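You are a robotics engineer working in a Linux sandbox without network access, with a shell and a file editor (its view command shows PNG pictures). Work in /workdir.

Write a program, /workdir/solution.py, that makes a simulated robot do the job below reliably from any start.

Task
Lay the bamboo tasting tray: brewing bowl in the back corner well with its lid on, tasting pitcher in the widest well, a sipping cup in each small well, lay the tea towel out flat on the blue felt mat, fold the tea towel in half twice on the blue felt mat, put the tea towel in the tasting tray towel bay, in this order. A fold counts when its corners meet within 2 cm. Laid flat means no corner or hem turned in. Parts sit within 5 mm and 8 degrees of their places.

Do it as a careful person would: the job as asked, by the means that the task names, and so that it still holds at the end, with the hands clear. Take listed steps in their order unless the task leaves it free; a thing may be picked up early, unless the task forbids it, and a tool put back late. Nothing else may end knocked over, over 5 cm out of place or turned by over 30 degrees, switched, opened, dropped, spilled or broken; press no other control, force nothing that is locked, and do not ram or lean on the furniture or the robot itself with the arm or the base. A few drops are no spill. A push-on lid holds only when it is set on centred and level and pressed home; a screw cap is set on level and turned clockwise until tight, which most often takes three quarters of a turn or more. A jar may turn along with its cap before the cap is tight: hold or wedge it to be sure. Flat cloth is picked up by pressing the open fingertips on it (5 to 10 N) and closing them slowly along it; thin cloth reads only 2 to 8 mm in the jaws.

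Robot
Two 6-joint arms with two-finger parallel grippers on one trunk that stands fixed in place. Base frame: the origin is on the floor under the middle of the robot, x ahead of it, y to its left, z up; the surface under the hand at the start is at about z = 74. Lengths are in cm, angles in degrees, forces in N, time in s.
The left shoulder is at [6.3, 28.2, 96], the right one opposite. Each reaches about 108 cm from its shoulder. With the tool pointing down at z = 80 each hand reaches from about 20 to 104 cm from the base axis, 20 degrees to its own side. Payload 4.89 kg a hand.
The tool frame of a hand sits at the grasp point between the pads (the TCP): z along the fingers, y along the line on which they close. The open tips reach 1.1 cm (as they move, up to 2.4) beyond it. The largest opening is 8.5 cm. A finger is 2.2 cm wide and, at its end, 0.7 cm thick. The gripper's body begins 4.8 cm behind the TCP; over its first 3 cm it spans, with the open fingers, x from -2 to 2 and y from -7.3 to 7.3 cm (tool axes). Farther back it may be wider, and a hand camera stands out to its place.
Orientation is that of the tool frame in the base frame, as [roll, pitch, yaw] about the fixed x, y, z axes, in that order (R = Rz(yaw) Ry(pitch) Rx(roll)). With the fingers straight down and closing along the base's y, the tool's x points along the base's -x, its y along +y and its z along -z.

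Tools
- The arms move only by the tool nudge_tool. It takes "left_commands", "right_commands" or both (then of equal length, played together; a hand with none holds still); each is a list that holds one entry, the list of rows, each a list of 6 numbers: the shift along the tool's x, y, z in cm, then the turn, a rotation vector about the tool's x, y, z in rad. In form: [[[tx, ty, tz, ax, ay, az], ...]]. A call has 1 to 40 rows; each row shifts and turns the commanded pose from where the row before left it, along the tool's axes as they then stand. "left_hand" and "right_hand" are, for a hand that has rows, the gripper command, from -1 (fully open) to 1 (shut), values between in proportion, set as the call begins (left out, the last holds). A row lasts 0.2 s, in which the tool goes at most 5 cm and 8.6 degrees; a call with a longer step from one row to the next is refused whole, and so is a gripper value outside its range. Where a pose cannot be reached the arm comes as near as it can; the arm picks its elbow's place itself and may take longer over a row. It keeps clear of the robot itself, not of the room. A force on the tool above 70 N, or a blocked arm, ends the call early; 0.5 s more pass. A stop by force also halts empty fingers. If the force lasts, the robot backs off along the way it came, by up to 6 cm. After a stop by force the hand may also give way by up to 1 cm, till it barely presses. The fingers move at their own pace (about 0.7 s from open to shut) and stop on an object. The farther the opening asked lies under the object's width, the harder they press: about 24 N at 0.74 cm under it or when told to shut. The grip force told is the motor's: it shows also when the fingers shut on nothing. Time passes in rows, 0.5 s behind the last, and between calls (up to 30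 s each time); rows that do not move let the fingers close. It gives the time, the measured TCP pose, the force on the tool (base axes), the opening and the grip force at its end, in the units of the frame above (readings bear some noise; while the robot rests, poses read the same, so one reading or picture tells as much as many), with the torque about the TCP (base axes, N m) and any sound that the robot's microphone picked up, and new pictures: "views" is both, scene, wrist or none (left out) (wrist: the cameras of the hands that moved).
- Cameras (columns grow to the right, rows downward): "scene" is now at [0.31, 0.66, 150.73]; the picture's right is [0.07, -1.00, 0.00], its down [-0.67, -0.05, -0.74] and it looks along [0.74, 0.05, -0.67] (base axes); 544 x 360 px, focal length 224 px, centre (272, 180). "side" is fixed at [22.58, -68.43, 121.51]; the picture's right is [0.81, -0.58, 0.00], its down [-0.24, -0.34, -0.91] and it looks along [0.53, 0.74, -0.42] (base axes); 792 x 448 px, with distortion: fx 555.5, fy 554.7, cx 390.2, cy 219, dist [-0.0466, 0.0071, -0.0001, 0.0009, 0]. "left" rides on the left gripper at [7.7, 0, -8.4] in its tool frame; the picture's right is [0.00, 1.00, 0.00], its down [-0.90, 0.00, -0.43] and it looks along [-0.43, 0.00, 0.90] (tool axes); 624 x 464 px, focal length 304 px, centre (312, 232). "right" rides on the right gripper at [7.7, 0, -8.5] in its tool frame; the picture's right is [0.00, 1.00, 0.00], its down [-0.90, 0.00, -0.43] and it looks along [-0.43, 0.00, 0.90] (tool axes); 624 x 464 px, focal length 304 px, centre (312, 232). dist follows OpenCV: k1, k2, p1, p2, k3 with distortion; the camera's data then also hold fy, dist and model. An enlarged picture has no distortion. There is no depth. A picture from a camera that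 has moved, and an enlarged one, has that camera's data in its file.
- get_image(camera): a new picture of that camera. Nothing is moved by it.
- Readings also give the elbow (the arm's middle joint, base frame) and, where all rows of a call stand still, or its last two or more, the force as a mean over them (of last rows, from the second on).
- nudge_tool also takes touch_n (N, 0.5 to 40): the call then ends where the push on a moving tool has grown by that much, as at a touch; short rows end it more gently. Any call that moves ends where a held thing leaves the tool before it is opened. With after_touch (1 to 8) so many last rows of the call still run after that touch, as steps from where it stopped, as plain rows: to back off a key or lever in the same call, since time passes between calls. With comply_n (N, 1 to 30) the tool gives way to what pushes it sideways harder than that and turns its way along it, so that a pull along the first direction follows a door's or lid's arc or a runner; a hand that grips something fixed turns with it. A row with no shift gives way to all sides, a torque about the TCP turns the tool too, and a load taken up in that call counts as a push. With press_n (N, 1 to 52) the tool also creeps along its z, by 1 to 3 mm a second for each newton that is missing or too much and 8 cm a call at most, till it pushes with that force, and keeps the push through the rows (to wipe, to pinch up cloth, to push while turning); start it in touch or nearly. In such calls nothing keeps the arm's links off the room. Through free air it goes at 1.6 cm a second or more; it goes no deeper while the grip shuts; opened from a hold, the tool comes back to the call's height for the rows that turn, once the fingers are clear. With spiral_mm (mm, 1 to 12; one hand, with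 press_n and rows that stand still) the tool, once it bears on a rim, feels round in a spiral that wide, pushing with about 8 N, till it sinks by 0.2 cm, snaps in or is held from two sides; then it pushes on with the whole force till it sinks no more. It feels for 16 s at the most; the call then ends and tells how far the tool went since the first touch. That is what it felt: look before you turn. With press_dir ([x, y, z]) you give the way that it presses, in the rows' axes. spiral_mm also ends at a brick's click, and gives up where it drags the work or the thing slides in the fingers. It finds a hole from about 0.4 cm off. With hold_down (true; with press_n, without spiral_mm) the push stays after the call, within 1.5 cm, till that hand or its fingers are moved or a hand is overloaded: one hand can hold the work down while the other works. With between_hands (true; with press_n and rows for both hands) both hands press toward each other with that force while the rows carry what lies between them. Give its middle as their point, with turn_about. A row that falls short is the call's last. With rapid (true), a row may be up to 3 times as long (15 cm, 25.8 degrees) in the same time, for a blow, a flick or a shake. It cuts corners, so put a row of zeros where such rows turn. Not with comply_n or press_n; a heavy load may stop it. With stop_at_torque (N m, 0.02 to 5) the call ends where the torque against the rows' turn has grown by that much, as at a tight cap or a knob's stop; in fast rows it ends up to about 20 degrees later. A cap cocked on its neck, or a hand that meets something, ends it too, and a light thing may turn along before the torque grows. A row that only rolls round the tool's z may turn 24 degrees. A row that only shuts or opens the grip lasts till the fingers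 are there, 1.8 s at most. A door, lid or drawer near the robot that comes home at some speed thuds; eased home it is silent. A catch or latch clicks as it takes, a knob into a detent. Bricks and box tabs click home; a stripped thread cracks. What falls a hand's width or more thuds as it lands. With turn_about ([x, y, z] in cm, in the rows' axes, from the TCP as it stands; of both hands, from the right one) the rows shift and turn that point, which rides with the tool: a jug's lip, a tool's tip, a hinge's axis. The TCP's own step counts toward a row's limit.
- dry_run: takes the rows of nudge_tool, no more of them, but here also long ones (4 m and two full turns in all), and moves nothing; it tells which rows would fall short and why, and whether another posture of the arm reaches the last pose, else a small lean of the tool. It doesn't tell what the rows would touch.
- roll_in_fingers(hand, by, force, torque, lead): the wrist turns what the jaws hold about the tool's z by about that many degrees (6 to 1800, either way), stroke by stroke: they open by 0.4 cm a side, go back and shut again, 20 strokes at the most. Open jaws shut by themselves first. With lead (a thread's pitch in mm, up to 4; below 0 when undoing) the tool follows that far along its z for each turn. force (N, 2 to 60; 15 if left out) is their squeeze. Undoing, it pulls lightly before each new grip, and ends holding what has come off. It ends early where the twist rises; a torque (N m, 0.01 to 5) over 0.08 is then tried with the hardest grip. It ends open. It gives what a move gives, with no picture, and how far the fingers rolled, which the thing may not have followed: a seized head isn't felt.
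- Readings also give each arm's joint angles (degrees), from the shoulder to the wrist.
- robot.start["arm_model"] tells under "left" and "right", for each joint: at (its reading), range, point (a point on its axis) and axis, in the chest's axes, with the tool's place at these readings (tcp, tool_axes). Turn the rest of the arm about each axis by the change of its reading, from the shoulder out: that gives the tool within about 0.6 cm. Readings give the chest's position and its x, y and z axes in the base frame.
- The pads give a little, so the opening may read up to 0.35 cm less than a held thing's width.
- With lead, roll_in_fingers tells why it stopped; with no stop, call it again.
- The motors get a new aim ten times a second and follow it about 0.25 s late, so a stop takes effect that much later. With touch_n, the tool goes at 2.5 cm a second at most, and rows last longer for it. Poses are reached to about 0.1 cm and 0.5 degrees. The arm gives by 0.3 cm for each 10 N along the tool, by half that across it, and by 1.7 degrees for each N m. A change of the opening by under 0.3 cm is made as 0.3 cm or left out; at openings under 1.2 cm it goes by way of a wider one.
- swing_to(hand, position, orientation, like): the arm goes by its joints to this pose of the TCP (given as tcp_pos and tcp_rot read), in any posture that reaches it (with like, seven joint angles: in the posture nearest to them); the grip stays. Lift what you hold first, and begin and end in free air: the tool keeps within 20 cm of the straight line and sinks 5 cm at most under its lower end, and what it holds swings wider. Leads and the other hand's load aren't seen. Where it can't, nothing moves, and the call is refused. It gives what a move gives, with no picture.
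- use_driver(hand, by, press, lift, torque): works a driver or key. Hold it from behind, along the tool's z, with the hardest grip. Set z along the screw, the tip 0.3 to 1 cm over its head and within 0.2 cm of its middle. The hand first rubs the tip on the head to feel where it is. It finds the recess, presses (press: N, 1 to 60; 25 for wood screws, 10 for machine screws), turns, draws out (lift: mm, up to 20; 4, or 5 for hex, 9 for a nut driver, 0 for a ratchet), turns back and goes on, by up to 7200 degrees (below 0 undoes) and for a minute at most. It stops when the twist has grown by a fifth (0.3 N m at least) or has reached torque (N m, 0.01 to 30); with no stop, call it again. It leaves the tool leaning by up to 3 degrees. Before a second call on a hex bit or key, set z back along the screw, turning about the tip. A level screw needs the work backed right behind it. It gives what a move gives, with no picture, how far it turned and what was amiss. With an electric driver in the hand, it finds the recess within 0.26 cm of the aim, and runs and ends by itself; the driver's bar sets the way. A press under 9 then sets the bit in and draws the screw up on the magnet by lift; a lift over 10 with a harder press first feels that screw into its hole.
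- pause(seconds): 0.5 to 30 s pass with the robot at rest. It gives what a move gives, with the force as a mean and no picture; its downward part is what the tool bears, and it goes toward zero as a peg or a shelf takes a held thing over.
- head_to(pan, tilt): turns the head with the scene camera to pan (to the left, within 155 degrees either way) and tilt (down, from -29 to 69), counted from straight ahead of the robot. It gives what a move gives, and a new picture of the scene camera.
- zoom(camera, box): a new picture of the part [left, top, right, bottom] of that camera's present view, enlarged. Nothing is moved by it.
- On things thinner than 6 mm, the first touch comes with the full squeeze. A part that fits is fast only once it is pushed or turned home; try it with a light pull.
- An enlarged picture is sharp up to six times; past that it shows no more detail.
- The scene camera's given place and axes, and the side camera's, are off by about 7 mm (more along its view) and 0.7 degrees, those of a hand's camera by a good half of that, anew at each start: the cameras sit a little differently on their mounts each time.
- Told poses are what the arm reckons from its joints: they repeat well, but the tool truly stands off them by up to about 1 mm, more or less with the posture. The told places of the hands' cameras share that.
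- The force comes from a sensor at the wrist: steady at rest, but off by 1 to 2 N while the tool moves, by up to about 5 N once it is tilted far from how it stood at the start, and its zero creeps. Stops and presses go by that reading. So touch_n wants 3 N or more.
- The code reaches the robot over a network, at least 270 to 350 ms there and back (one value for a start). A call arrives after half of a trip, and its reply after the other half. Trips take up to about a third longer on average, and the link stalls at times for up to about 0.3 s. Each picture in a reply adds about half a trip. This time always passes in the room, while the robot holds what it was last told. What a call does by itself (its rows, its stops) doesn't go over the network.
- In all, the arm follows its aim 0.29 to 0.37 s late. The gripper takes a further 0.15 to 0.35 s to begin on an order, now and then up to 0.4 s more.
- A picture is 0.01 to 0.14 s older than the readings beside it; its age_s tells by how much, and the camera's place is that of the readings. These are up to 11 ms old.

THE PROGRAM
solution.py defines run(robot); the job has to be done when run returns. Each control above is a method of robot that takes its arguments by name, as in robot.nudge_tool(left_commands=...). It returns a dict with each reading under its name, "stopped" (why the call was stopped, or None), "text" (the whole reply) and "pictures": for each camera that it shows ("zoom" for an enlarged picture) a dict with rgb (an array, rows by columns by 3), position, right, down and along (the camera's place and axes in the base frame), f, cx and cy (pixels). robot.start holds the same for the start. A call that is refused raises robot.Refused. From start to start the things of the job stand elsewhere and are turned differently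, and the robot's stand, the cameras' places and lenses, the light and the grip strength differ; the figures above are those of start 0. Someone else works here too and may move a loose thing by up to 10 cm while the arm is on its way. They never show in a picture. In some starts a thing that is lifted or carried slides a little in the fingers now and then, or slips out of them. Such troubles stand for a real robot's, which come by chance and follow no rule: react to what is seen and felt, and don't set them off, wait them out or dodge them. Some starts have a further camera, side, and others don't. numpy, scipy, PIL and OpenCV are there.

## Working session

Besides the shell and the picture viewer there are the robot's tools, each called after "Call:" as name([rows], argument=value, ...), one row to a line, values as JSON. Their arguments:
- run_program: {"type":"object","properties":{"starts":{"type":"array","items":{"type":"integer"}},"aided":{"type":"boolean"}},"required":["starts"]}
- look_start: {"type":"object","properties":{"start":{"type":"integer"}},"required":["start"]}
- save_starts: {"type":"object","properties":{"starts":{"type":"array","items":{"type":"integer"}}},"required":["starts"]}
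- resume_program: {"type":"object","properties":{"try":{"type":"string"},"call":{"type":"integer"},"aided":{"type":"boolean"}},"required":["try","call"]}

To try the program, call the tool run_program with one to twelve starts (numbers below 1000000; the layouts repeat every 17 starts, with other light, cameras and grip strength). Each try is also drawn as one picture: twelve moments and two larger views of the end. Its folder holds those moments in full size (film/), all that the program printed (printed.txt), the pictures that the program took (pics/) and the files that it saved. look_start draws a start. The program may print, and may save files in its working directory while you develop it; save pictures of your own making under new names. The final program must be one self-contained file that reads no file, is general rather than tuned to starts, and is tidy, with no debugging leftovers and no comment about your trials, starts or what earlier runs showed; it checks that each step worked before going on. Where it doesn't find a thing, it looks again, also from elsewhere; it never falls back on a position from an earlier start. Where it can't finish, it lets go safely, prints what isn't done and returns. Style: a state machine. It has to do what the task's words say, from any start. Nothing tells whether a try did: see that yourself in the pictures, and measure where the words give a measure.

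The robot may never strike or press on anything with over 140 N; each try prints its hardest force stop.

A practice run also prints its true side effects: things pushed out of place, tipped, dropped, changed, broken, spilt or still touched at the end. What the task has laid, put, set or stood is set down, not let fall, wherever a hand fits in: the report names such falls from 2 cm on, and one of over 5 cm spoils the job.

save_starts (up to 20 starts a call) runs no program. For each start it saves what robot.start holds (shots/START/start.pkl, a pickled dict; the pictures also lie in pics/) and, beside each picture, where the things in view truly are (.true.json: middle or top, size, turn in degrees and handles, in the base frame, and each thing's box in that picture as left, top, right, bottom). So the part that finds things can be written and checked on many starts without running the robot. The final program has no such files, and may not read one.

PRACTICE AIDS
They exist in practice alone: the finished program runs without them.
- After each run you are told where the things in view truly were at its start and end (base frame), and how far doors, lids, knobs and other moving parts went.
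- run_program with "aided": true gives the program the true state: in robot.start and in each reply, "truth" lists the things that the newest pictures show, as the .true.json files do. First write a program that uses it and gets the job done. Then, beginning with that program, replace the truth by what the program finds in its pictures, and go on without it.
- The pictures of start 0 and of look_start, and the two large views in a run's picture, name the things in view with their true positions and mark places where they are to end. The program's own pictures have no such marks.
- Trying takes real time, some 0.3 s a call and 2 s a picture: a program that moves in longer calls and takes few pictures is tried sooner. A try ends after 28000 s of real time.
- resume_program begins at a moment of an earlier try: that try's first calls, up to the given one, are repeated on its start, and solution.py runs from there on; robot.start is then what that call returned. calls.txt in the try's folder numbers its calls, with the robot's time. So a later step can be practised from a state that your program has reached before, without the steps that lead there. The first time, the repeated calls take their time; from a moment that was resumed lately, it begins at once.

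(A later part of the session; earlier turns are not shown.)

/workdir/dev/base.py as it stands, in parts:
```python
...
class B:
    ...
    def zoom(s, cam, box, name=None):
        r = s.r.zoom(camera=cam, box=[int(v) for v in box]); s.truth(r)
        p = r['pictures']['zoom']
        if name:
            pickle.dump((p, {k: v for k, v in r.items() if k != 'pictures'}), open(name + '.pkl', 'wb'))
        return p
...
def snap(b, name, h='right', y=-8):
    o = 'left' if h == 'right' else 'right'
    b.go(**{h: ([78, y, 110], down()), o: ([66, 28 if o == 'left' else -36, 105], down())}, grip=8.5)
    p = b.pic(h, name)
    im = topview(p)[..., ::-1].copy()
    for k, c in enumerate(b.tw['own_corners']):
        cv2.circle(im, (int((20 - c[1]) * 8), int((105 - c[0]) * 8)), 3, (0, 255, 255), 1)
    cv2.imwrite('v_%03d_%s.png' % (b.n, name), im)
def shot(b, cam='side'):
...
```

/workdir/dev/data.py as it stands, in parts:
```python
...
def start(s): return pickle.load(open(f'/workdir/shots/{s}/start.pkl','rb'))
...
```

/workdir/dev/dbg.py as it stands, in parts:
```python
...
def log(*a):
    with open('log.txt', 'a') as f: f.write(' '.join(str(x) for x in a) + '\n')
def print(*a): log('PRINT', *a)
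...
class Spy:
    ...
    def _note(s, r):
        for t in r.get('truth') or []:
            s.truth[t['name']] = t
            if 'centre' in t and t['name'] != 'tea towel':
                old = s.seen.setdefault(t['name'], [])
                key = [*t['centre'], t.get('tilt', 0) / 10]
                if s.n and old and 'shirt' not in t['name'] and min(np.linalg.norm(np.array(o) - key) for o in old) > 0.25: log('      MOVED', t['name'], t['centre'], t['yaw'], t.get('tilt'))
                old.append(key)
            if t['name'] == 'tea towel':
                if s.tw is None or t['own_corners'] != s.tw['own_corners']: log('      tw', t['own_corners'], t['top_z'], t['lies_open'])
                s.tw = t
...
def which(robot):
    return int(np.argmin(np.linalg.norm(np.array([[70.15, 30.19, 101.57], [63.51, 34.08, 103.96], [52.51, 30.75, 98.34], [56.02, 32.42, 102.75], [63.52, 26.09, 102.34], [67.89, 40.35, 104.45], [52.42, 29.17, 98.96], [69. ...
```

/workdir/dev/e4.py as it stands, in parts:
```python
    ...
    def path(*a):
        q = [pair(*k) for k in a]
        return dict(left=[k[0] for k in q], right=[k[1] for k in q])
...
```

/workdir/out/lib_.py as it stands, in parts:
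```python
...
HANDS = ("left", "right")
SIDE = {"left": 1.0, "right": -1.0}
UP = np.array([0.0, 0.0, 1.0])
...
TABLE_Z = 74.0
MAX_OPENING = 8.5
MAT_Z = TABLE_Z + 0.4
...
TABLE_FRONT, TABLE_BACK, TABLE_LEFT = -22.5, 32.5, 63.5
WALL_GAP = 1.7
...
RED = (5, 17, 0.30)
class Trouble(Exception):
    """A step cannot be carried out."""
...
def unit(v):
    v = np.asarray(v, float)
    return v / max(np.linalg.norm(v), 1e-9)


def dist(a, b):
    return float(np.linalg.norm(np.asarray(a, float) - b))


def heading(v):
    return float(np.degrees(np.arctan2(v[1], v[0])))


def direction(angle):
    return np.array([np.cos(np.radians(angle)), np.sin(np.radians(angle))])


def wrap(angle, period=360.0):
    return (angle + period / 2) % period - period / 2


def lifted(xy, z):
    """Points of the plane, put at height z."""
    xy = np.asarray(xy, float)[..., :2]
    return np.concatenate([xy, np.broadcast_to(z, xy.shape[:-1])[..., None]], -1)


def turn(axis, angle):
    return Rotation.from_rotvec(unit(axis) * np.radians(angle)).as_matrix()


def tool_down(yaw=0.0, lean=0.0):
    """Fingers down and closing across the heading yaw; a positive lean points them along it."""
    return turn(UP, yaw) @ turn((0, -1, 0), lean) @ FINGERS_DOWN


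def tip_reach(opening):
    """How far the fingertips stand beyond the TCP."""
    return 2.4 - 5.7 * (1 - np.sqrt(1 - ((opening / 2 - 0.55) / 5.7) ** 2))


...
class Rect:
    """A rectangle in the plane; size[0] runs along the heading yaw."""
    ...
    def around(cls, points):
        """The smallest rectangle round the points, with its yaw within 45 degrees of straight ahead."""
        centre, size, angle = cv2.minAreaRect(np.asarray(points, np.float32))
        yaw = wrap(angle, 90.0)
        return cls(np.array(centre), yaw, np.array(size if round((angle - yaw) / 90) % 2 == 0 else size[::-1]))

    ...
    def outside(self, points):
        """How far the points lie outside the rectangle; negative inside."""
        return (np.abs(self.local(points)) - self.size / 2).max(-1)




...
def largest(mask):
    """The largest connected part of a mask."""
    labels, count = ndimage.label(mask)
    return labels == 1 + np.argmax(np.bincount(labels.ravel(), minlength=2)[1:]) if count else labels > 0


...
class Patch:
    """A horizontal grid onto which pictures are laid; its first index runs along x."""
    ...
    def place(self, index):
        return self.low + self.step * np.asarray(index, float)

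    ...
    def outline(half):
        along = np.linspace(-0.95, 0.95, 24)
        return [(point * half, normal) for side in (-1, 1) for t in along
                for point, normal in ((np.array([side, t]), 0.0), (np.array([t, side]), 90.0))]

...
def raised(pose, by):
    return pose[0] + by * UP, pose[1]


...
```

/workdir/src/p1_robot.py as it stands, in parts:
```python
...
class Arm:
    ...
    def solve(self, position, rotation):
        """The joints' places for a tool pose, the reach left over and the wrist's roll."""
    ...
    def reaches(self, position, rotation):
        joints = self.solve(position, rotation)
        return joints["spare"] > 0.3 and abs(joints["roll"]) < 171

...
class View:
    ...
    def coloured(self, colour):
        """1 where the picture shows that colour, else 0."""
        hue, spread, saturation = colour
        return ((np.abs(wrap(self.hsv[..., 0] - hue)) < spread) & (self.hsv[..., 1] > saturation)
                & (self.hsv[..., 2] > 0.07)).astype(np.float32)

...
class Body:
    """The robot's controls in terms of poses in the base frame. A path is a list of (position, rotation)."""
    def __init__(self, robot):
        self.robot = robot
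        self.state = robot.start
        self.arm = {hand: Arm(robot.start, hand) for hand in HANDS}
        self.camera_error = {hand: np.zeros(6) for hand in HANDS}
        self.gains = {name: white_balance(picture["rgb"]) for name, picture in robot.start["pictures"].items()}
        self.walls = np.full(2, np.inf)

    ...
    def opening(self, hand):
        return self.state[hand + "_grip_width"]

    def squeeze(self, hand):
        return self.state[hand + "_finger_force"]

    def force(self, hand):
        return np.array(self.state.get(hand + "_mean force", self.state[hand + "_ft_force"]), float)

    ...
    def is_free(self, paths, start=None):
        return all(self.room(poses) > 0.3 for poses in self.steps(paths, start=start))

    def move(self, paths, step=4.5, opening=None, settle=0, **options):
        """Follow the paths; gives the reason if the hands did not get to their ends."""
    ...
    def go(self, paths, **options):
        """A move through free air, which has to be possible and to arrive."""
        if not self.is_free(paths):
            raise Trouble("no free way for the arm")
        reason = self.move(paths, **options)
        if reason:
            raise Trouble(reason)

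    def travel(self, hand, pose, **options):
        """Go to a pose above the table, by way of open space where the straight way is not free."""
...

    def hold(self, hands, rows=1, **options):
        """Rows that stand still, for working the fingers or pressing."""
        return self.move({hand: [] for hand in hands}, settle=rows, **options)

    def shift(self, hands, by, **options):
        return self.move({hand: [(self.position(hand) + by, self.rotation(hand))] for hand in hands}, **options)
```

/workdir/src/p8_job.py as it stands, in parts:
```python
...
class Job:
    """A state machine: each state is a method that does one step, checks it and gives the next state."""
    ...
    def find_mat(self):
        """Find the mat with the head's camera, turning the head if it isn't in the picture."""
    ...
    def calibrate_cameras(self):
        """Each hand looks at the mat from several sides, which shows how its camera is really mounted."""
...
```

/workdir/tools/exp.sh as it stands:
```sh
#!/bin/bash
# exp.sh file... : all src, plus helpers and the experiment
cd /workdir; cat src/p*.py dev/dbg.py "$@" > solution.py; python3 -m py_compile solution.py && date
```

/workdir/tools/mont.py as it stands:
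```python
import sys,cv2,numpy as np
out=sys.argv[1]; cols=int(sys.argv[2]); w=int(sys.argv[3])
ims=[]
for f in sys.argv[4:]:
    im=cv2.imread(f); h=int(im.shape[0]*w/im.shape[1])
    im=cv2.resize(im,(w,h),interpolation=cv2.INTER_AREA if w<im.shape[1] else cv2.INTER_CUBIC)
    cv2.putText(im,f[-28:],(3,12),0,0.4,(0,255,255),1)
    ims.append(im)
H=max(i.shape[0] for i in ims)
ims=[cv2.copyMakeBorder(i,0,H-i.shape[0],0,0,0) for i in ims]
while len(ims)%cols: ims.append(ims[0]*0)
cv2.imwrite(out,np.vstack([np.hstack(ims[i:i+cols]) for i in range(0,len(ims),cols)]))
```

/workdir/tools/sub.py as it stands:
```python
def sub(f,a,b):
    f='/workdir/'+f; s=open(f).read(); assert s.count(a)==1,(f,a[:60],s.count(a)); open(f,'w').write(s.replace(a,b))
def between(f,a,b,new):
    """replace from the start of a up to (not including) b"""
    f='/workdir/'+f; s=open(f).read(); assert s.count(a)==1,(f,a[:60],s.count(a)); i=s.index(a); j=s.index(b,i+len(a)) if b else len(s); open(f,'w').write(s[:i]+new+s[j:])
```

```bash
cd /workdir; python3 tools/mont.py out/m.png 4 420 runs/004_start*/v_*laid.png runs/005_start1/v_009_laid.png runs/006_start1/v_013_laid.png runs/008_start1/v_010_laid.png runs/004_start1/v_007_side.png; cat dev/e6.py | head -50; cut -c1-170 runs/008_start1/log.txt | head -30
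```

```text
def pinch3(b, h, p, R, w, press, mode):
    e = ext(w); p = np.array(p)
    b.go(**{h: [(p - R[:, 2] * e + [0, 0, 4], R), (p - R[:, 2] * e + [0, 0, 0.6], R)]}, grip=w)
    pd = [float(v) for v in R.T @ [0, 0, -1]]
    still = {h: (None, None)}
    b.go(**still, tail=2, press_n=press, press_dir=pd)
    t = b.last['time_s']
    if mode == 'one':
        b.go(**still, tail=1, press_n=press, grip=0, press_dir=pd)
    elif mode == 'low':
        b.go(**still, tail=1, press_n=press, grip=1.3, press_dir=pd)
        b.go(**still, tail=1, press_n=2, grip=0, press_dir=pd)
    elif mode == 'up':
        b.go(**still, tail=1, press_n=press, grip=1.3, press_dir=pd)
        b.go(**{h: (b.pos(h) + [0, 0, .15], None)}, tail=1, grip=0)
    return b.last['time_s'] - t
def run(robot):
    b = B(robot); v = which(robot); h = 'right'
    b.go(left=([62, 34, 100], down()))
    pinch3(b, h, [68.4, -23.8, 74.5], down(45), 3, 7, 'one')
    b.go(right=[([72, -26, 116], None), ([86, -26, 116], down(30)), ([85, -25, 112], None), ([72, -3, 80], None), ([69, 2, 78], None)], step=3.5)
    b.go(right=(None, None), grip=3, tail=1)
    b.go(right=(b.pos(h) + [0, 0, 4], None))
    rng = np.random.default_rng(v)
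    mode = ['one', 'low', 'up'][v % 3]; press = [5, 7, 10, 5][v // 3]
    A0 = np.array(b.tw['own_corners'][3])
    for k in range(8):
        A, C = np.array(b.tw['own_corners'][3]), np.array(b.tw['own_corners'][1])
        u = C - A; u[2] = 0; u /= np.linalg.norm(u)
        w = [3, 4.5][k % 2]; d = [2.2, 3.5][k // 2 % 2] + (w - 3) * .3; rel = [0, 45, 90, 0][(k // 4 + 2 * (v // 6)) % 4]; tilt = rng.choice([0, 15])
        yaw = np.degrees(np.arctan2(u[1], u[0])) + 90 + rel
        yaw = (yaw + 90) % 180 - 90
        R = down(yaw, tilt, yaw)
        p = A + u * d; p[2] = 74.5
        dt = pinch3(b, h, p, R, w, press, mode)
        w0, g0 = b.width(h), b.last[h + '_finger_force']
        q = b.pos(h)
        b.go(right=[(q + [0, 0, 2], None), (q + [0, 0, 14] + 3 * u, None)], step=2)
        A1 = np.array(b.tw['own_corners'][3]); tip = b.pos(h) + R[:, 2] * 2.4
        print(f"RES mode={mode} press={press} w={w} d={d:.1f} rel={rel} tilt={tilt} dt={dt:.1f} w0={w0} g0={g0} w1={b.width(h)} g1={b.last[h + '_finger_force']} held={A1[2] > 80} off={np.round(R.T @ (A1 - tip), 1)}")
        q2 = q + (A0 - A) * [1, 1, 0]
        b.go(right=[(q2 + [0, 0, 3], None), (q2 + [0, 0, .8], None)], step=3)
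        b.go(right=(None, None), grip=3, tail=1)
        b.go(right=(b.pos(h) + [0, 0, 4], None))
        print('    after', np.round(np.array(b.tw['own_corners'][3]) - A0, 1))
    snap(b, 'end')
[1 t=44.8 real=2] l [84.93, 12.04, 95.17] F[0.6, 0.7, -0.4] w=8.52 g=0.0 r [66.09, -4.8, 95.02] F[-0.1, -0.2, 0.3] w=8.52 g=0.1 
    tw [[93.1, 3.0, 74.5], [91.7, -10.5, 74.9], [69.5, -12.5, 74.5], [63.8, 5.4, 75.0]] 77.1 0.74
[2 t=47.5 real=4] l [90.49, 1.21, 77.37] F[0.5, 0.8, 0.2] w=4.03 g=0.2 r [65.91, 3.22, 77.48] F[0.4, -0.2, -0.1] w=4.03 g=0.0 
[3 t=49.3 real=9] l [90.63, 1.17, 77.03] F[-1.5, 3.0, 6.6] w=4.03 g=0.2 r [65.93, 3.23, 76.8] F[-1.5, -1.2, 9.5] w=4.08 g=0.5 
    tw [[93.2, 2.9, 74.5], [91.7, -10.5, 74.9], [69.5, -12.5, 74.5], [63.8, 5.5, 74.5]] 77.1 0.74
[4 t=51.9 real=15] l [90.59, 1.16, 77.24] F[-1.5, 1.2, 7.2] w=1.39 g=3.0 r [66.0, 3.21, 77.0] F[0.3, -0.9, 7.6] w=1.27 g=2.3 
    tw [[92.2, 2.1, 74.5], [92.3, -9.8, 74.9], [69.5, -12.5, 74.5], [65.4, 5.6, 74.5]] 77.2 0.7
[5 t=58.3 real=30] l [90.56, 1.13, 77.25] F[-1.3, 0.4, 5.2] w=0.55 g=3.0 r [66.0, 3.2, 77.01] F[1.4, -0.5, 5.3] w=0.55 g=4.1 
    tw [[91.7, 1.6, 74.5], [92.4, -9.6, 74.9], [69.4, -12.4, 74.5], [65.3, 5.5, 74.5]] 77.3 0.69
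[6 t=59.9 real=35] l [90.75, -0.32, 83.78] F[-0.1, 0.6, -0.3] w=0.0 g=16.8 r [66.24, 0.49, 83.79] F[0.0, 0.0, -0.2] w=0.19 g=20.4 stopped in row 4 (left hand): the held t
    tw [[90.4, 4.2, 74.5], [92.0, -9.0, 75.0], [69.4, -12.4, 74.5], [65.4, 2.2, 81.4]] 82.4 0.64
    tw [[90.3, 4.1, 74.5], [92.0, -9.0, 75.0], [69.4, -12.4, 74.5], [65.5, 2.2, 81.4]] 82.4 0.64
[7 t=68.5 real=63] l [68.0, 6.69, 77.8] F[0.9, 0.9, -0.2] w=0.0 g=16.4 r [68.01, -17.83, 77.82] F[0.4, 0.3, -0.1] w=0.19 g=20.4 
    tw [[94.1, -10.6, 74.5], [98.2, -15.8, 74.5], [90.7, -18.4, 74.5], [68.9, -18.3, 74.5]] 78.1 0.48
[8 t=71.2 real=70] l [68.0, 6.69, 77.79] F[0.8, 0.6, -0.3] w=4.01 g=0.2 r [68.01, -17.82, 77.81] F[0.0, 0.2, -0.3] w=4.01 g=0.0 
    tw [[94.1, -10.6, 74.5], [98.2, -15.8, 74.5], [90.7, -18.4, 74.5], [68.7, -18.2, 74.5]] 78.1 0.49
[9 t=72.9 real=72] l [68.02, 6.7, 87.78] F[0.2, 0.4, -0.4] w=4.01 g=0.0 r [68.01, -17.83, 87.77] F[0.0, -0.5, -0.6] w=4.01 g=0.0 
[10 t=76.2 real=74] l [66.1, 27.89, 105.01] F[0.5, -0.2, -0.3] w=8.52 g=0.1 r [78.0, -7.87, 110.0] F[0.0, -0.1, -0.2] w=8.52 g=0.0 
```

View /workdir/out/m.png

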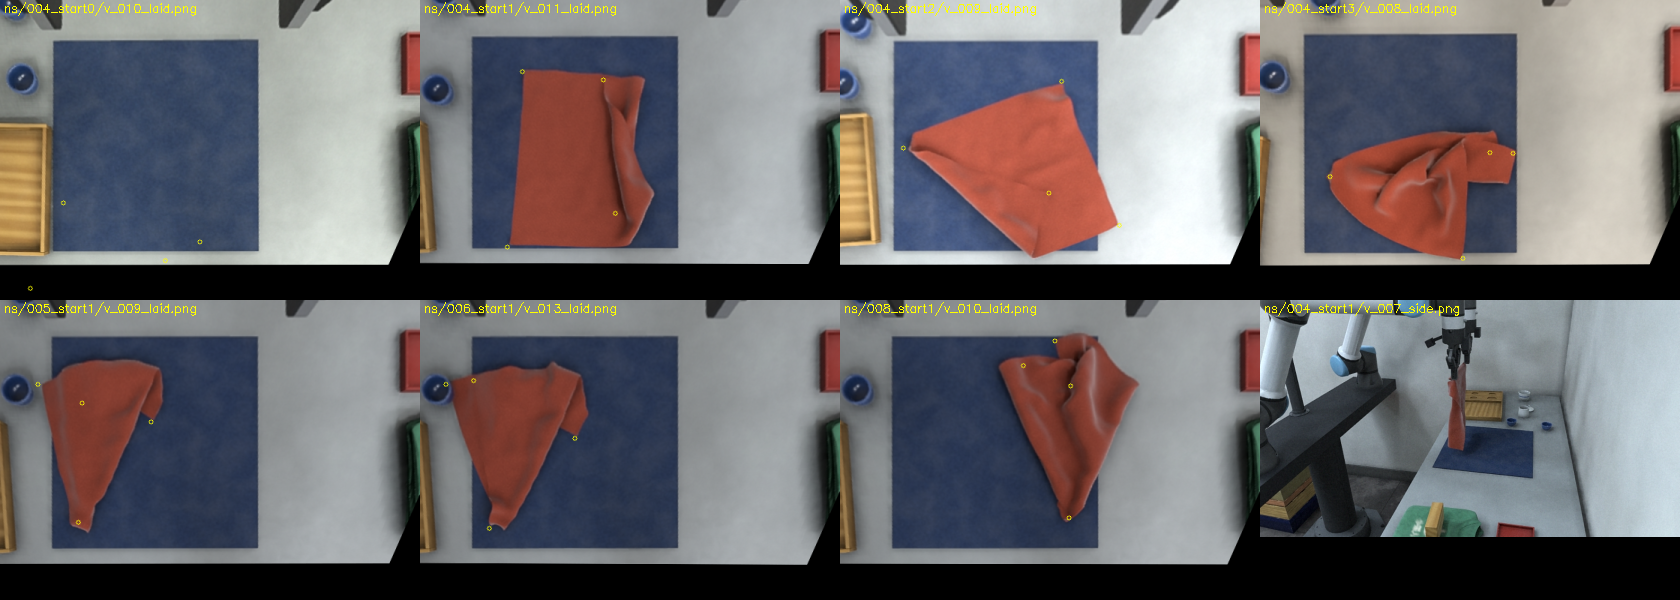

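```bash
cd /workdir; cut -c1-200 runs/004_start1/log.txt | head -30; python3 - <<'EOF'
import pickle,glob
d=pickle.load(open(glob.glob('/workdir/runs/004_start1/*.pkl')[0],'rb')); print(d[1].keys())
EOF
grep -h "mean" runs/0*/calls.txt runs/00*/printed.txt | head -3; grep -h RES runs/009_start{0,4,7}/log.txt | cut -c1-150
```

```text
[1 t=4.1 real=6] l [68.28, -23.64, 77.65] [179.9, 0.1, -179.9] F[0.5, 0.1, -0.1] w=3.05 g=0.0 r [73.54, -40.35, 77.62] [180.0, 0.1, -180.0] F[0.0, 0.0, 0.2] w=3.05 g=0.1 
    tw [[80.0, -33.5, 74.1], [85.5, -37.3, 74.1], [72.5, -39.1, 74.1], [66.9, -22.2, 74.7]] 78.2 0.37
[2 t=6.0 real=13] l [68.31, -23.61, 76.85] [179.8, 0.1, -179.9] F[-0.2, 0.3, 6.9] w=3.07 g=0.5 r [73.51, -40.36, 76.63] [180.0, 0.2, -180.0] F[-0.1, -0.1, 1.9] w=3.05 g=0.1 
    tw [[80.0, -33.5, 74.1], [85.5, -37.3, 74.1], [72.3, -38.5, 74.1], [66.9, -22.2, 74.7]] 78.2 0.37
[3 t=12.6 real=56] l [68.34, -23.46, 76.89] [179.6, 0.1, -179.9] F[-1.6, 4.3, 7.4] w=0.12 g=21.1 r [73.57, -40.27, 76.67] [-179.8, 0.2, -180.0] F[-0.8, 0.2, 6.6] w=0.41 g=1.9 
    tw [[80.0, -33.6, 74.1], [85.5, -37.3, 74.1], [72.4, -39.5, 74.0], [67.1, -23.4, 74.9]] 78.3 0.37
[4 t=17.4 real=82] l [70.11, 3.01, 107.53] [179.9, 0.2, -179.9] F[0.5, -0.1, 0.1] w=0.12 g=20.6 r [69.99, -14.12, 107.74] [-179.8, 0.1, -180.0] F[-0.1, 0.0, -0.3] w=0.12 g=20.6 
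    tw [[67.3, 1.9, 76.7], [72.9, -16.7, 78.2], [67.5, -14.9, 100.5], [68.9, 3.0, 105.7]] 105.7 0.17
    tw [[67.3, 1.4, 76.7], [73.9, -15.6, 78.3], [67.6, -14.7, 100.5], [68.9, 3.0, 105.6]] 105.6 0.18
[5 t=20.0 real=96] l [70.12, 5.0, 107.57] [179.8, 0.2, -179.9] F[0.5, 0.2, -0.1] w=0.12 g=20.4 r [70.0, -14.15, 107.75] [-179.9, 0.1, -180.0] F[-0.2, -0.5, -0.7] w=0.12 g=20.9 
    tw [[67.8, 2.5, 76.8], [73.5, -15.9, 78.2], [67.8, -14.6, 100.4], [68.9, 5.0, 105.7]] 105.9 0.13
[6 t=22.0 real=104] l [70.04, 6.95, 107.53] [-180.0, 0.2, -179.8] F[0.4, -2.6, -0.4] w=0.12 g=20.8 r [69.99, -14.08, 107.75] [180.0, 0.1, -180.0] F[-0.4, 2.3, -0.8] w=0.12 g=20.6 
    tw [[68.0, 2.9, 77.0], [73.0, -15.9, 78.1], [67.6, -14.3, 100.4], [68.9, 7.0, 105.7]] 105.7 0.11
[7 t=23.6 real=112] l [70.11, 7.37, 107.63] [-180.0, 0.2, -179.8] F[0.5, -3.0, -0.2] w=0.17 g=20.9 r [69.96, -13.82, 107.77] [179.5, 0.1, 179.8] F[0.0, 3.5, -0.3] w=0.12 g=20.2 stopped in row 4 (right
    tw [[67.6, 3.6, 77.1], [73.0, -16.0, 78.1], [67.4, -13.9, 100.5], [69.0, 7.4, 105.8]] 105.8 0.11
    tw [[67.8, 3.6, 77.1], [73.0, -15.8, 78.1], [67.4, -13.9, 100.5], [68.9, 7.4, 105.8]] 105.8 0.11
[8 t=32.5 real=160] l [65.99, 5.04, 77.71] [-179.7, -0.2, -180.0] F[0.7, -4.8, 0.2] w=0.17 g=20.3 r [66.08, -16.3, 77.74] [180.0, 0.0, 179.8] F[0.4, 5.9, -0.1] w=0.12 g=20.4 
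    tw [[93.1, 3.0, 74.5], [91.4, -10.4, 75.3], [69.5, -12.7, 74.5], [64.8, 5.1, 75.8]] 77.6 0.75
    tw [[93.1, 3.0, 74.5], [91.3, -10.4, 75.3], [69.5, -12.7, 74.5], [64.8, 5.1, 75.8]] 77.5 0.75
[9 t=36.1 real=182] l [66.01, 4.97, 77.71] [-179.6, -0.2, -179.9] F[0.5, 0.3, 0.1] w=3.05 g=0.2 r [66.07, -16.21, 77.78] [179.9, 0.0, 179.8] F[0.3, 0.0, 0.3] w=3.0 g=0.0 
    tw [[93.1, 3.0, 74.5], [91.6, -10.5, 74.9], [69.5, -12.6, 74.5], [63.8, 5.4, 75.0]] 77.1 0.74
[10 t=37.7 real=185] l [65.97, 5.09, 87.66] [179.9, -0.2, -179.9] F[0.4, 0.3, -0.8] w=3.05 g=0.0 r [66.05, -16.37, 87.75] [-179.6, 0.0, -179.7] F[0.0, 0.0, -0.3] w=3.05 g=0.0 
    tw [[93.1, 3.0, 74.5], [91.7, -10.5, 74.9], [69.5, -12.5, 74.5], [63.8, 5.4, 75.0]] 77.1 0.74
[11 t=41.0 real=190] l [66.01, 27.93, 104.98] [179.9, -0.1, -179.9] F[0.0, 0.2, 0.0] w=8.52 g=0.1 r [78.0, -8.17, 110.05] [179.9, 0.1, 179.9] F[-0.3, -0.3, -0.3] w=8.52 g=0.1 
dict_keys(['stopped', 'text', 'taken', 'truth'])
left_mean force: [0.12, 0.79, 0.07]
RES mode=one press=5 w=3 d=2.2 rel=0 tilt=15 dt=6.2 w0=0.23 g0=5.4 w1=0.23 g1=4.8 held=True off=[-0.  -1.2  0.4]
RES mode=one press=5 w=4.5 d=2.7 rel=0 tilt=15 dt=4.1 w0=0.87 g0=22.1 w1=0.81 g1=20.9 held=True off=[-0.2 -0.5  0.4]
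RES mode=one press=5 w=3 d=3.5 rel=0 tilt=15 dt=6.2 w0=0.32 g0=5.4 w1=0.29 g1=4.0 held=True off=[ 0.8 -3.  -0.2]
RES mode=one press=5 w=4.5 d=4.0 rel=0 tilt=0 dt=2.7 w0=0.75 g0=15.2 w1=0.49 g1=23.8 held=True off=[-0.9 -1.7  0.3]
RES mode=one press=5 w=3 d=2.2 rel=45 tilt=0 dt=2.1 w0=0.64 g0=16.3 w1=0.52 g1=24.0 held=True off=[ 1.8 -2.  -0. ]
RES mode=one press=5 w=4.5 d=2.7 rel=45 tilt=0 dt=3.8 w0=0.49 g0=23.7 w1=0.43 g1=24.0 held=True off=[ 1.4 -0.4  0.5]
RES mode=one press=5 w=3 d=3.5 rel=45 tilt=0 dt=6.2 w0=0.43 g0=4.7 w1=0.35 g1=3.0 held=True off=[ 2.2 -2.4  3.5]
RES mode=one press=5 w=4.5 d=4.0 rel=45 tilt=0 dt=3.3 w0=0.41 g0=23.3 w1=0.41 g1=23.5 held=True off=[ 2.7 -2.8 -0.5]
RES mode=low press=7 w=3 d=2.2 rel=0 tilt=15 dt=8.7 w0=0.28 g0=4.6 w1=0.28 g1=4.5 held=True off=[ 0.3 -1.8  0.7]
RES mode=low press=7 w=4.5 d=2.7 rel=0 tilt=15 dt=4.9 w0=0.43 g0=23.7 w1=0.37 g1=23.4 held=True off=[-0.2 -0.2  0.6]
RES mode=low press=7 w=3 d=3.5 rel=0 tilt=15 dt=5.3 w0=0.4 g0=24.0 w1=0.4 g1=24.4 held=True off=[-1.2 -3.   1. ]
RES mode=low press=7 w=4.5 d=4.0 rel=0 tilt=15 dt=6.8 w0=0.56 g0=17.4 w1=0.47 g1=15.6 held=True off=[ 0.5 -3.4  2. ]
RES mode=low press=7 w=3 d=2.2 rel=45 tilt=15 dt=9.3 w0=0.47 g0=23.7 w1=0.43 g1=23.5 held=True off=[-2.7  1.1  1.4]
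RES mode=low press=7 w=4.5 d=2.7 rel=45 tilt=15 dt=5.9 w0=0.78 g0=20.0 w1=0.47 g1=23.9 held=True off=[-1.7  1.5 -1.5]
RES mode=low press=7 w=3 d=3.5 rel=45 tilt=15 dt=8.6 w0=0.28 g0=3.0 w1=0.28 g1=2.9 held=True off=[ 1.4 -3.8  0.7]
RES mode=low press=7 w=4.5 d=4.0 rel=45 tilt=0 dt=4.3 w0=0.59 g0=10.0 w1=0.43 g1=23.9 held=True off=[ 1.9 -1.8 -1.8]
RES mode=low press=10 w=3 d=2.2 rel=90 tilt=15 dt=4.9 w0=0.2 g0=24.1 w1=0.17 g1=24.0 held=True off=[-2.   0.1 -0.9]
RES mode=low press=10 w=4.5 d=2.7 rel=90 tilt=15 dt=4.9 w0=0.49 g0=24.4 w1=0.49 g1=24.3 held=True off=[-1.4  0.1 -2.7]
RES mode=low press=10 w=3 d=3.5 rel=90 tilt=15 dt=8.3 w0=0.12 g0=2.7 w1=0.12 g1=3.0 held=True off=[-1.  -2.4  4.6]
RES mode=low press=10 w=4.5 d=4.0 rel=90 tilt=15 dt=8.7 w0=0.67 g0=7.7 w1=0.64 g1=7.3 held=True off=[-3.3  0.2 -2. ]
RES mode=low press=10 w=3 d=2.2 rel=0 tilt=15 dt=4.9 w0=0.67 g0=15.4 w1=0.64 g1=14.9 held=True off=[ 0.2 -1.4  0.3]
RES mode=low press=10 w=4.5 d=2.7 rel=0 tilt=15 dt=8.1 w0=0.64 g0=12.5 w1=0.64 g1=12.3 held=True off=[ 1.6 -1.  -0.6]
RES mode=low press=10 w=3 d=3.5 rel=0 tilt=15 dt=8.2 w0=0.41 g0=7.4 w1=0.41 g1=7.3 held=True off=[ 1.4 -2.7  1.2]
RES mode=low press=10 w=4.5 d=4.0 rel=0 tilt=0 dt=5.8 w0=0.87 g0=24.0 w1=0.81 g1=23.5 held=True off=[-0.5 -1.7  1.3]
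```

```bash
cd /workdir; cat > src/p5_towel.py <<'EOF'

# ---------------------------------------------------------------- seeing the towel

TOWEL_SIDE = 29.5


@dataclass
class Corner:
    """A tip of the towel's outline, the heading of its bisector, and how likely it is a free corner."""
    point: np.ndarray
    inward: float
    score: float
    features: tuple = ()


class Towel:
    """The towel's outline, from pictures taken from above."""
    STEP = 0.25

    def __init__(self, views, near, z=MAT_Z + 0.15):
        self.patch = patch = Patch(near, 36.0, 0.12)
        clear = np.array([patch.seen(view, view.clear, z) > 0.99 for view in views])
        red = np.array([patch.seen(view, view.coloured(RED), z) > 0.5 for view in views])
        mask = ndimage.binary_closing((red | ~clear).all(0) & clear.any(0), iterations=2)
        self.mask = mask = largest(ndimage.binary_opening(ndimage.binary_fill_holes(mask), iterations=2))
        self.area = mask.sum() * patch.step ** 2
        if self.area < 100:
            raise Trouble("the towel is not to be seen")
        self.whole = (ndimage.binary_dilation(mask, iterations=4) & ~ndimage.binary_erosion(clear.any(0))).sum() < 30
        self.centre = patch.points[mask].mean(0)
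        self.shades = [np.where(seen & mask, np.log(patch.seen(view, view.rgb, z).mean(-1) + 0.02), np.nan)
                       for view, seen in zip(views, clear)]
        pixels = max(cv2.findContours(mask.T.astype(np.uint8), cv2.RETR_EXTERNAL, cv2.CHAIN_APPROX_NONE)[0], key=len)
        loop = ndimage.gaussian_filter1d(patch.place(pixels[:, 0]), 1.5, axis=0, mode="wrap")
        way = np.r_[0, np.cumsum(np.linalg.norm(np.roll(loop, -1, 0) - loop, axis=1))]
        self.outline = np.column_stack([np.interp(np.arange(0, way[-1], self.STEP), way[:-1], part, period=way[-1])
                                        for part in loop.T])
        self.box = Rect.around(self.outline)

    @cached_property
    def corners(self):
        """The outline's tips, the likeliest free corners first."""
        points = self.outline @ (1, 1j)
        if cv2.contourArea(self.outline.astype(np.float32), oriented=True) < 0:
            points = points[::-1]
        bend = np.angle((np.roll(points, -8) - points) / (points - np.roll(points, 8)), deg=True)
        tips = np.nonzero((bend > 30) & (bend == ndimage.maximum_filter1d(bend, 17, mode="wrap")))[0]
        return sorted((self.corner(np.roll(points, -tip)) for tip in tips), key=lambda corner: -corner.score)

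    def corner(self, points):
        """Judge the tip at the first of these points: a free corner is square, sharp, straight and evenly lit."""
        arms, middles, wobble = [], [], 0.0
        for arm in (points[3:20], points[-3:-20:-1]):
            along = np.polyfit(np.arange(len(arm)), arm, 1)[0]
            arms.append(along / abs(along))
            middles.append(arm.mean())
            wobble += ((arm - arm.mean()) / arms[-1]).imag.std()
        angle = np.angle(arms[1] / arms[0], deg=True) % 360
        meet = middles[0] + arms[0] * ((middles[1] - middles[0]) / arms[1]).imag / (arms[0] / arms[1]).imag
        blunt = abs(meet - points[0])
        tip = meet if blunt < 0.6 else points[0]
        point = np.array([tip.real, tip.imag])
        inside = (np.linalg.norm(self.patch.points - point, axis=-1) < 5) & self.inner
        patches = [shade[inside][np.isfinite(shade[inside])] for shade in self.shades]
        uneven = max(np.ptp(np.percentile(values, (2, 98))) for values in patches if len(values) > 20)
        score = np.exp(-((angle - 90) / 25) ** 2 - (wobble / 0.3) ** 2 - (blunt / 1.2) ** 2 - (uneven / 0.5) ** 2)
        return Corner(point, np.angle(arms[0], deg=True) + angle / 2, score, (angle, wobble, blunt, uneven))

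    @cached_property
    def inner(self):
        return ndimage.binary_erosion(self.mask, iterations=3)

EOF
cat > src/p6_cloth.py <<'EOF'

# ---------------------------------------------------------------- handling the towel

PINCH_OPENING = 3.6
PINCH_FORCE = 7.0


def by_tips(tips, rotation, opening=0.0):
    """The tool's pose that puts the fingertips at a point."""
    return tips - tip_reach(opening) * rotation[:, 2], rotation


class Cloth:
    """Looking at the towel, pinching it and moving it, with one hand or both."""

    def __init__(self, body, mat):
        self.body, self.mat = body, mat

    def tips(self, hand):
        position, rotation = self.body.pose(hand)
        return position + tip_reach(self.body.opening(hand)) * rotation[:, 2]

    def reaching(self, hand, tips, rotation):
        """The pose with shut fingertips at a point, leaning away from the arm's base as far as it has to."""
        arm = self.body.arm[hand]
        axis = np.cross(lifted(tips - arm.base, 0.0), UP)
        poses = (by_tips(tips, turn(axis, lean) @ rotation) for lean in range(0, 50, 2))
        return next((pose for pose in poses if arm.solve(*pose)["spare"] > 1.2), by_tips(tips, rotation))

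    def look(self, near):
        """The towel as both hands see it from either side of a place."""
        body, views = self.body, []
        x, y = min(near[0], self.mat.centre[0]) - 4, near[1]
        poses = {hand: self.reaching(hand, np.array([x, y + 11 * SIDE[hand], TABLE_Z + 27]), tool_down(-90 * SIDE[hand]))
                 for hand in HANDS}
        body.travel_both(poses, opening=MAX_OPENING, settle=1)
        self.views = [body.look(hand) for hand in HANDS]
        return Towel(self.views, near)

    def pinch_pose(self, hand, point, yaw):
        """Open fingertips on the cloth, closing across the heading yaw; None if the arm cannot get there."""
        for lean in sorted(range(-40, 41, 2), key=abs):
            rotation = tool_down(yaw, lean)
            tips = lifted(point, (MAT_Z if self.mat.outside(point) < 1 else TABLE_Z) + 1.1 * abs(rotation[2, 0]))
            pose = by_tips(tips, rotation, PINCH_OPENING)
            if all(self.body.arm[hand].reaches(*raised(pose, by)) for by in (-0.5, 6.0)) \
                    and self.body.arm[hand].solve(*pose)["spare"] > 0.8:
                return pose
        return None

    def pinch(self, hand, pose):
        """Press the open fingertips on the cloth and close them along it; tells whether they hold some."""
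        body = self.body
        body.move({hand: [raised(pose, 0.5)]}, step=0.5, touch_n=4)
        press = dict(press_n=PINCH_FORCE, press_dir=(-UP @ pose[1]).tolist())
        body.hold([hand], rows=3, **press)
        body.hold([hand], rows=2, opening=0.0, **press)
        body.shift([hand], 0.8 * UP, step=0.4)
        return self.holds(hand)

    def holds(self, hand):
        return 0.05 < self.body.opening(hand) < 2.0

    def release(self, hands):
        self.body.hold(hands, rows=2, opening=PINCH_OPENING)
        self.body.shift(hands, 8 * UP, step=2.0)

EOF
python3 - <<'EOF'
import sys; sys.path.insert(0,'/workdir/tools')
from sub import *
sub('src/p1_robot.py','''    def hold(self''','''    def travel_both(self, poses, **options):
        """Both hands go to poses above the table: together if they can, else one makes way for the other."""
        if self.is_free({hand: [pose] for hand, pose in poses.items()}):
            return self.go({hand: [pose] for hand, pose in poses.items()}, **options)
        for hand in sorted(HANDS, key=lambda hand: -SIDE[hand] * self.position(hand)[1]):
            self.travel(hand, (np.array([64.0, 40.0 * SIDE[hand], TABLE_Z + 28]), tool_down()), **options)
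        for hand, pose in poses.items():
            self.travel(hand, pose, **options)

    def hold(self''')
EOF
cat > dev/tw.py <<'EOF'

def setup(robot, cal=True):
    r=Spy(robot); j=Job(r)
    if cal:
        j.find_mat(); j.calibrate_cameras()
    else:
        j.mat=Rect(np.array([81,-5.5]),0.,np.array([36.,35.])); j.body.walls=j.mat.centre+(TABLE_BACK,TABLE_LEFT)+WALL_GAP
    log('CAL',{h:e.round(5).tolist() for h,e in j.body.camera_error.items()})
    return r,j,j.body,Cloth(j.body,j.mat)
def own(r): return np.array(r.tw['own_corners'])
def snap(r,c,t,name,marks=()):
    P=Patch(c.mat.centre+(0,-8),(24,34),0.12); ims=[P.seen(v,v.rgb,MAT_Z) for v in c.views]; cl=[P.seen(v,v.clear,MAT_Z)[...,None] for v in c.views]
    im=np.clip(255*sum(i*k for i,k in zip(ims,cl))/np.maximum(sum(cl),1e-3),0,255).astype(np.uint8)[::-1,::-1,::-1].copy()
    def px(p): q=(np.asarray(p)[:2]-P.low)/P.step; return int(im.shape[1]-1-q[1]),int(im.shape[0]-1-q[0])
    for k,p in enumerate(own(r)): cv2.circle(im,px(p),4,(0,255,255),1)
    for k in t.corners: cv2.putText(im,'%.2f'%k.score,px(k.point),0,.5,(255,255,255),1); cv2.circle(im,px(k.point),2,(255,255,255),-1)
    for p in marks: cv2.drawMarker(im,px(p),(0,255,0),0,8)
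    cv2.imwrite('v_%03d_%s.png'%(r.n,name),im)
    log('LOOK',r.n,name,'area %.0f'%t.area,t.box.centre,round(t.box.yaw,1),t.box.size,t.whole,'own',own(r).tolist(),r.tw['lies_open'],r.tw['top_z'])
def shot(r,name,cam='scene'):
    p=(r.zoom(camera='scene',box=[200,60,380,240]) if cam=='scene' else r.get_image(camera=cam))['pictures']
    cv2.imwrite('s_%03d_%s.png'%(r.n,name),list(p.values())[0]['rgb'][...,::-1])
def plan_pair(c,a,b,body_side,along=1.8,across=2.2,skew=0):
    """a,b: corner points. returns cost, {hand:(pose,yaw)}, line heading (right->left)"""
    best=(np.inf,None,None)
    for L,R in ((a,b),(b,a)):
        u=unit(L-R); n=np.array([u[1],-u[0]]); n=n*np.sign(n@(body_side-L)); line=heading(u)
        pts={'left':L-along*u+across*n,'right':R+along*u+across*n}; s=np.sign(n@[u[1],-u[0]])
        for fl,fr in product((0,180),repeat=2):
            yaws={'left':line+180+fl+s*skew,'right':line+fr-s*skew}
            ps={h:c.pinch_pose(h,pts[h],yaws[h]) for h in HANDS}
            if any(p is None for p in ps.values()): continue
            room=min(c.body.room(ps),c.body.room({h:raised(p,6) for h,p in ps.items()}))
            if room<1: continue
            cost=abs(wrap(line-90))*.3+(fl+fr)/9+sum(np.degrees(np.arccos(min(1,-p[1][2,2]))) for p in ps.values())
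            if cost<best[0]: best=(cost,{h:(ps[h],yaws[h]) for h in HANDS},line)
    return best
def both(c,centre,line,span,z,yaws,tilt=0):
    return {h:c.reaching(h,lifted(centre+SIDE[h]*span/2*direction(line),z),turn((0,-1,0),tilt)@tool_down(yaws[h]+line)) for h in HANDS}
def paths(poses): return {h:[p[h] for p in poses] for h in HANDS}
def resqueeze(r,b,h,mode):
    if b.squeeze(h)>12 or not mode: return
    w0,g0=b.opening(h),b.squeeze(h)
    if mode==1: b.hold([h],rows=2,opening=0.04); b.hold([h],rows=2,opening=0.)
    if mode==2: b.hold([h],rows=1,opening=w0+.35); b.hold([h],rows=2,opening=0.)
    log('RESQ',mode,w0,g0,'->',b.opening(h),b.squeeze(h))
def tension(b):
    b.hold(HANDS,rows=3); return (b.force('right')-b.force('left'))[1]/2
def spread(r,c,plan,line,span=None,mode=0,near=-12.6,name=''):
    b=c.body
    b.travel_both({h:raised(p,6) for h,(p,y) in plan.items()},opening=PINCH_OPENING)
    for h,(p,y) in plan.items():
        c.pinch(h,p); log('PINCH',h,b.opening(h),b.squeeze(h)); resqueeze(r,b,h,mode)
    if not all(c.holds(h) for h in HANDS): log('FAILPINCH'); c.release(HANDS); return False
    L,R=c.tips('left')[:2],c.tips('right')[:2]; d=dist(L,R); yaws={h:y-line for h,(p,y) in plan.items()}
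    mid=(L+R)/2; hang=c.mat.centre+(-3,0); Z=MAT_Z+31; rot=wrap(90-line)
    way=[both(c,mid,line,d-.5,MAT_Z+7,yaws)]+[both(c,mid+s*(hang-mid),line+s*rot,d-.5,MAT_Z+7+s*24,yaws) for s in (.25,.5,.75,1)]
    log('free',b.is_free(paths(way)))
    why=b.move(paths(way),step=2.5)
    if why: log('LOST',why[:60]); b.shift(HANDS,(MAT_Z+8-b.position('left')[2])*UP); c.release(HANDS); return False
    d-=.5; t0=tension(b)
    for k in range(14):
        step=1.5 if d<23.5 else .7
        b.move(paths([both(c,hang,90,d+step,Z,yaws)]),step=.4); d+=step
        t=tension(b)-t0; log('TENSION',round(d,1),round(t,2))
        if t>.9: d-=t/2.2; break
    log('HANG',d,own(r).tolist(),c.tips('left'),c.tips('right'),b.opening('left'),b.squeeze('left'),b.opening('right'),b.squeeze('right')); shot(r,'hang')
    m=c.mat.centre
    way=[both(c,m+(x,0),90,d,MAT_Z+z,yaws) for x,z in ((17,30),(15,25.5),(near+4,5),(near,1.0))]
    log('free',b.is_free(paths(way)))
    why=b.move(paths(way),step=2.2,settle=1)
    if why: log('LOST',why[:60]); b.shift(HANDS,(MAT_Z+6-b.position('left')[2])*UP)
    c.release(HANDS); return not why
def true_pair(r,t):
    O=own(r); vis=[min(t.corners,key=lambda k:dist(k.point,o[:2])) for o in O]
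    ok=[dist(k.point,o[:2])<1.6 for k,o in zip(vis,O)]
    ps=[(vis[i],vis[(i+1)%4]) for i in range(4) if ok[i] and ok[(i+1)%4] and dist(vis[i].point,vis[(i+1)%4].point)>15]
    return sorted(ps,key=lambda p:-p[0].score*p[1].score)
EOF
cat > dev/e9.py <<'EOF'
def run(robot):
    global PINCH_OPENING
    v=which(robot); r,j,b,c=setup(robot)
    mode=v%3; skew=[0,45][v//3%2]; PINCH_OPENING=[3.6,4.6][v//6%2]; across={0:PINCH_OPENING/2+.7,45:2.3}[skew]; along={0:1.8,45:2.3}[skew]
    log('VARIANT',mode,skew,PINCH_OPENING)
    near=np.array([77.4,-31.9])
    for it in range(3):
        t=c.look(near); near=t.centre
        ps=true_pair(r,t)
        if it==0: a,bb=(min(t.corners,key=lambda k:dist(k.point,p)).point for p in ((66.9,-22.2),(73.8,-42.5)))
        elif ps: a,bb=ps[0][0].point,ps[0][1].point
        else:
            a=t.corners[0].point; bb=max((k for k in t.corners if 14<dist(k.point,a)<31),key=lambda k:k.score).point
        snap(r,c,t,f'it{it}',(a,bb))
        if it==2 or r.tw['lies_open']>.97: break
        cost,plan,line=plan_pair(c,a,bb,t.centre,along,across,skew)
        log('PLAN',cost,line,plan and {h:(p[0],round(y)) for h,(p,y) in plan.items()})
        if plan is None: break
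        spread(r,c,plan,line,mode=mode); near=c.mat.centre
EOF
tools/exp.sh dev/tw.py dev/e9.py
cat > /tmp/t4.py <<'EOF'
import sys,time,os; sys.path.insert(0,'/workdir/dev')
from data import *
os.chdir('/tmp'); sys.path.insert(0,'/workdir'); import solution as L
class R: start=start(0)
b=L.Body(R); b.walls=np.array([115.2,59.7]); mat=L.Rect(np.array([81,-5.5]),0.,np.array([36.,35.])); c=L.Cloth(b,mat)
for near in ([77.4,-31.9],[81,-5.5],[77,-42]):
    x, y = min(near[0], mat.centre[0]) - 4, near[1]
    poses = {h: c.reaching(h, np.array([x, y + 11 * L.SIDE[h], 101]), L.tool_down(-90 * L.SIDE[h])) for h in L.HANDS}
    print(b.room(poses),{h:(p[0].round(1),p[1][:,2].round(2)) for h,p in poses.items()})
for a,bb,cc in (((66.9,-22.2),(73.8,-42.5),(77,-32)),((93.1,3),(63.8,5.4),(78,-5)),((95.7,9.2),(95.7,-20.2),(81,-5)),((93.1,-20),(63.8,-20),(78,-5))):
  for skew in (0,45):
    cost,plan,line=L.plan_pair(c,np.array(a),np.array(bb),np.array(cc),skew=skew); print(cost,line,plan and {h:(p[0].round(1),round(y),p[1][:,2].round(2)) for h,(p,y) in plan.items()})
    if plan:
        ps={h:p for h,(p,y) in plan.items()}; yaws={h:y-line for h,(p,y) in plan.items()}; Lp,Rp=ps['left'][0][:2],ps['right'][0][:2]; d=L.dist(Lp,Rp); mid=(Lp+Rp)/2; hang=mat.centre+(-3,0); rot=L.wrap(90-line)
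        way=[L.both(c,mid,line,d-.5,81.4,yaws)]+[L.both(c,mid+s*(hang-mid),line+s*rot,d-.5,81.4+s*24,yaws) for s in (.25,.5,.75,1)]+[L.both(c,mat.centre+(x,0),90,d,74.4+z,yaws) for x,z in ((17,30),(15,25.5),(-9,5),(-13,1.0))]
        print('   ',[round(b.room(w),1) for w in way],b.is_free(L.paths(way),ps))
EOF
python3 /tmp/t4.py
```

```text
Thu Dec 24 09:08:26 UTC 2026
15.725772311911264 {'left': (array([ 73. , -20.5, 103.3]), array([ 0.18, -0.17, -0.97])), 'right': (array([ 73.4, -42.9, 103.4]), array([ 0.,  0., -1.]))}
13.399999999999999 {'left': (array([ 77. ,   5.5, 103.4]), array([ 0.,  0., -1.])), 'right': (array([ 77. , -16.5, 103.4]), array([ 0.,  0., -1.]))}
18.173519863894445 {'left': (array([ 72.2, -30.2, 103.1]), array([ 0.32, -0.35, -0.88])), 'right': (array([ 73. , -53. , 103.4]), array([ 0.,  0., -1.]))}
5.631891929657857 108.77297309885952 {'left': (array([ 69.6, -23.2,  76.7]), 289, array([ 0.,  0., -1.])), 'right': (array([ 75.3, -40.1,  76.3]), 109, array([ 0.,  0., -1.]))}
    [7.4, 8.1, 8.7, 8.7, 8.7, 13.6, 12.8, 9.2, 9.2] True
5.631892783431503 108.77297309885952 {'left': (array([ 69.6, -23.2,  76.7]), 334, array([ 0.,  0., -1.])), 'right': (array([ 75.3, -40.1,  76.3]), 64, array([ 0.,  0., -1.]))}
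    [6.0, 5.8, 5.8, 5.8, 5.8, 8.9, 8.4, 6.3, 6.3] True
35.59518620308647 175.31728449770924 {'left': (array([65.4,  3.1, 76.7]), 355, array([ 0.,  0., -1.])), 'right': (array([90.7,  1. , 76.8]), 175, array([ 0.17, -0.01, -0.98]))}
    [3.8, 8.9, 13.1, 16.0, 16.3, np.float64(13.4), np.float64(14.5), 16.8, 16.8] True
35.59518534931274 175.31728449770924 {'left': (array([65.4,  3.1, 76.7]), 310, array([ 0.,  0., -1.])), 'right': (array([90.8,  0.7, 76.8]), 220, array([ 0.13,  0.11, -0.98]))}
    [3.9, -9.0, 13.1, 13.5, 13.5, np.float64(13.1), np.float64(13.9), 14.0, 14.0] False
15.999999999999972 90.0 {'left': (array([93.5,  8. , 76.9]), 270, array([-0.  , -0.28, -0.96])), 'right': (array([ 93.5, -18.4,  76.7]), 90, array([ 0.,  0., -1.]))}
    [np.float64(14.9), 17.5, 17.3, 17.3, 17.3, np.float64(13.4), np.float64(14.5), 17.8, 17.8] True
15.999999999999972 90.0 {'left': (array([93.1,  7. , 76.9]), 225, array([ 0.19,  0.19, -0.96])), 'right': (array([ 93.5, -18.4,  76.7]), 135, array([ 0.,  0., -1.]))}
    [np.float64(13.3), 13.5, 13.3, 13.3, 13.3, np.float64(13.1), np.float64(13.9), 13.8, 13.8] True
47.0 180.0 {'left': (array([ 65.6, -17.8,  76.7]), 360, array([ 0.,  0., -1.])), 'right': (array([ 91.3, -17.8,  76.7]), 360, array([ 0.,  0., -1.]))}
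    [5.0, 7.3, 10.0, 10.0, 10.0, np.float64(13.4), 13.1, 10.5, 10.5] True
27.0 180.0 {'left': (array([ 65.6, -17.8,  76.7]), 405, array([ 0.,  0., -1.])), 'right': (array([ 91.3, -17.8,  76.7]), 135, array([ 0.,  0., -1.]))}
    [5.0, 7.3, 11.5, 13.6, 13.6, np.float64(14.6), np.float64(15.7), 14.1, 14.1] True
```

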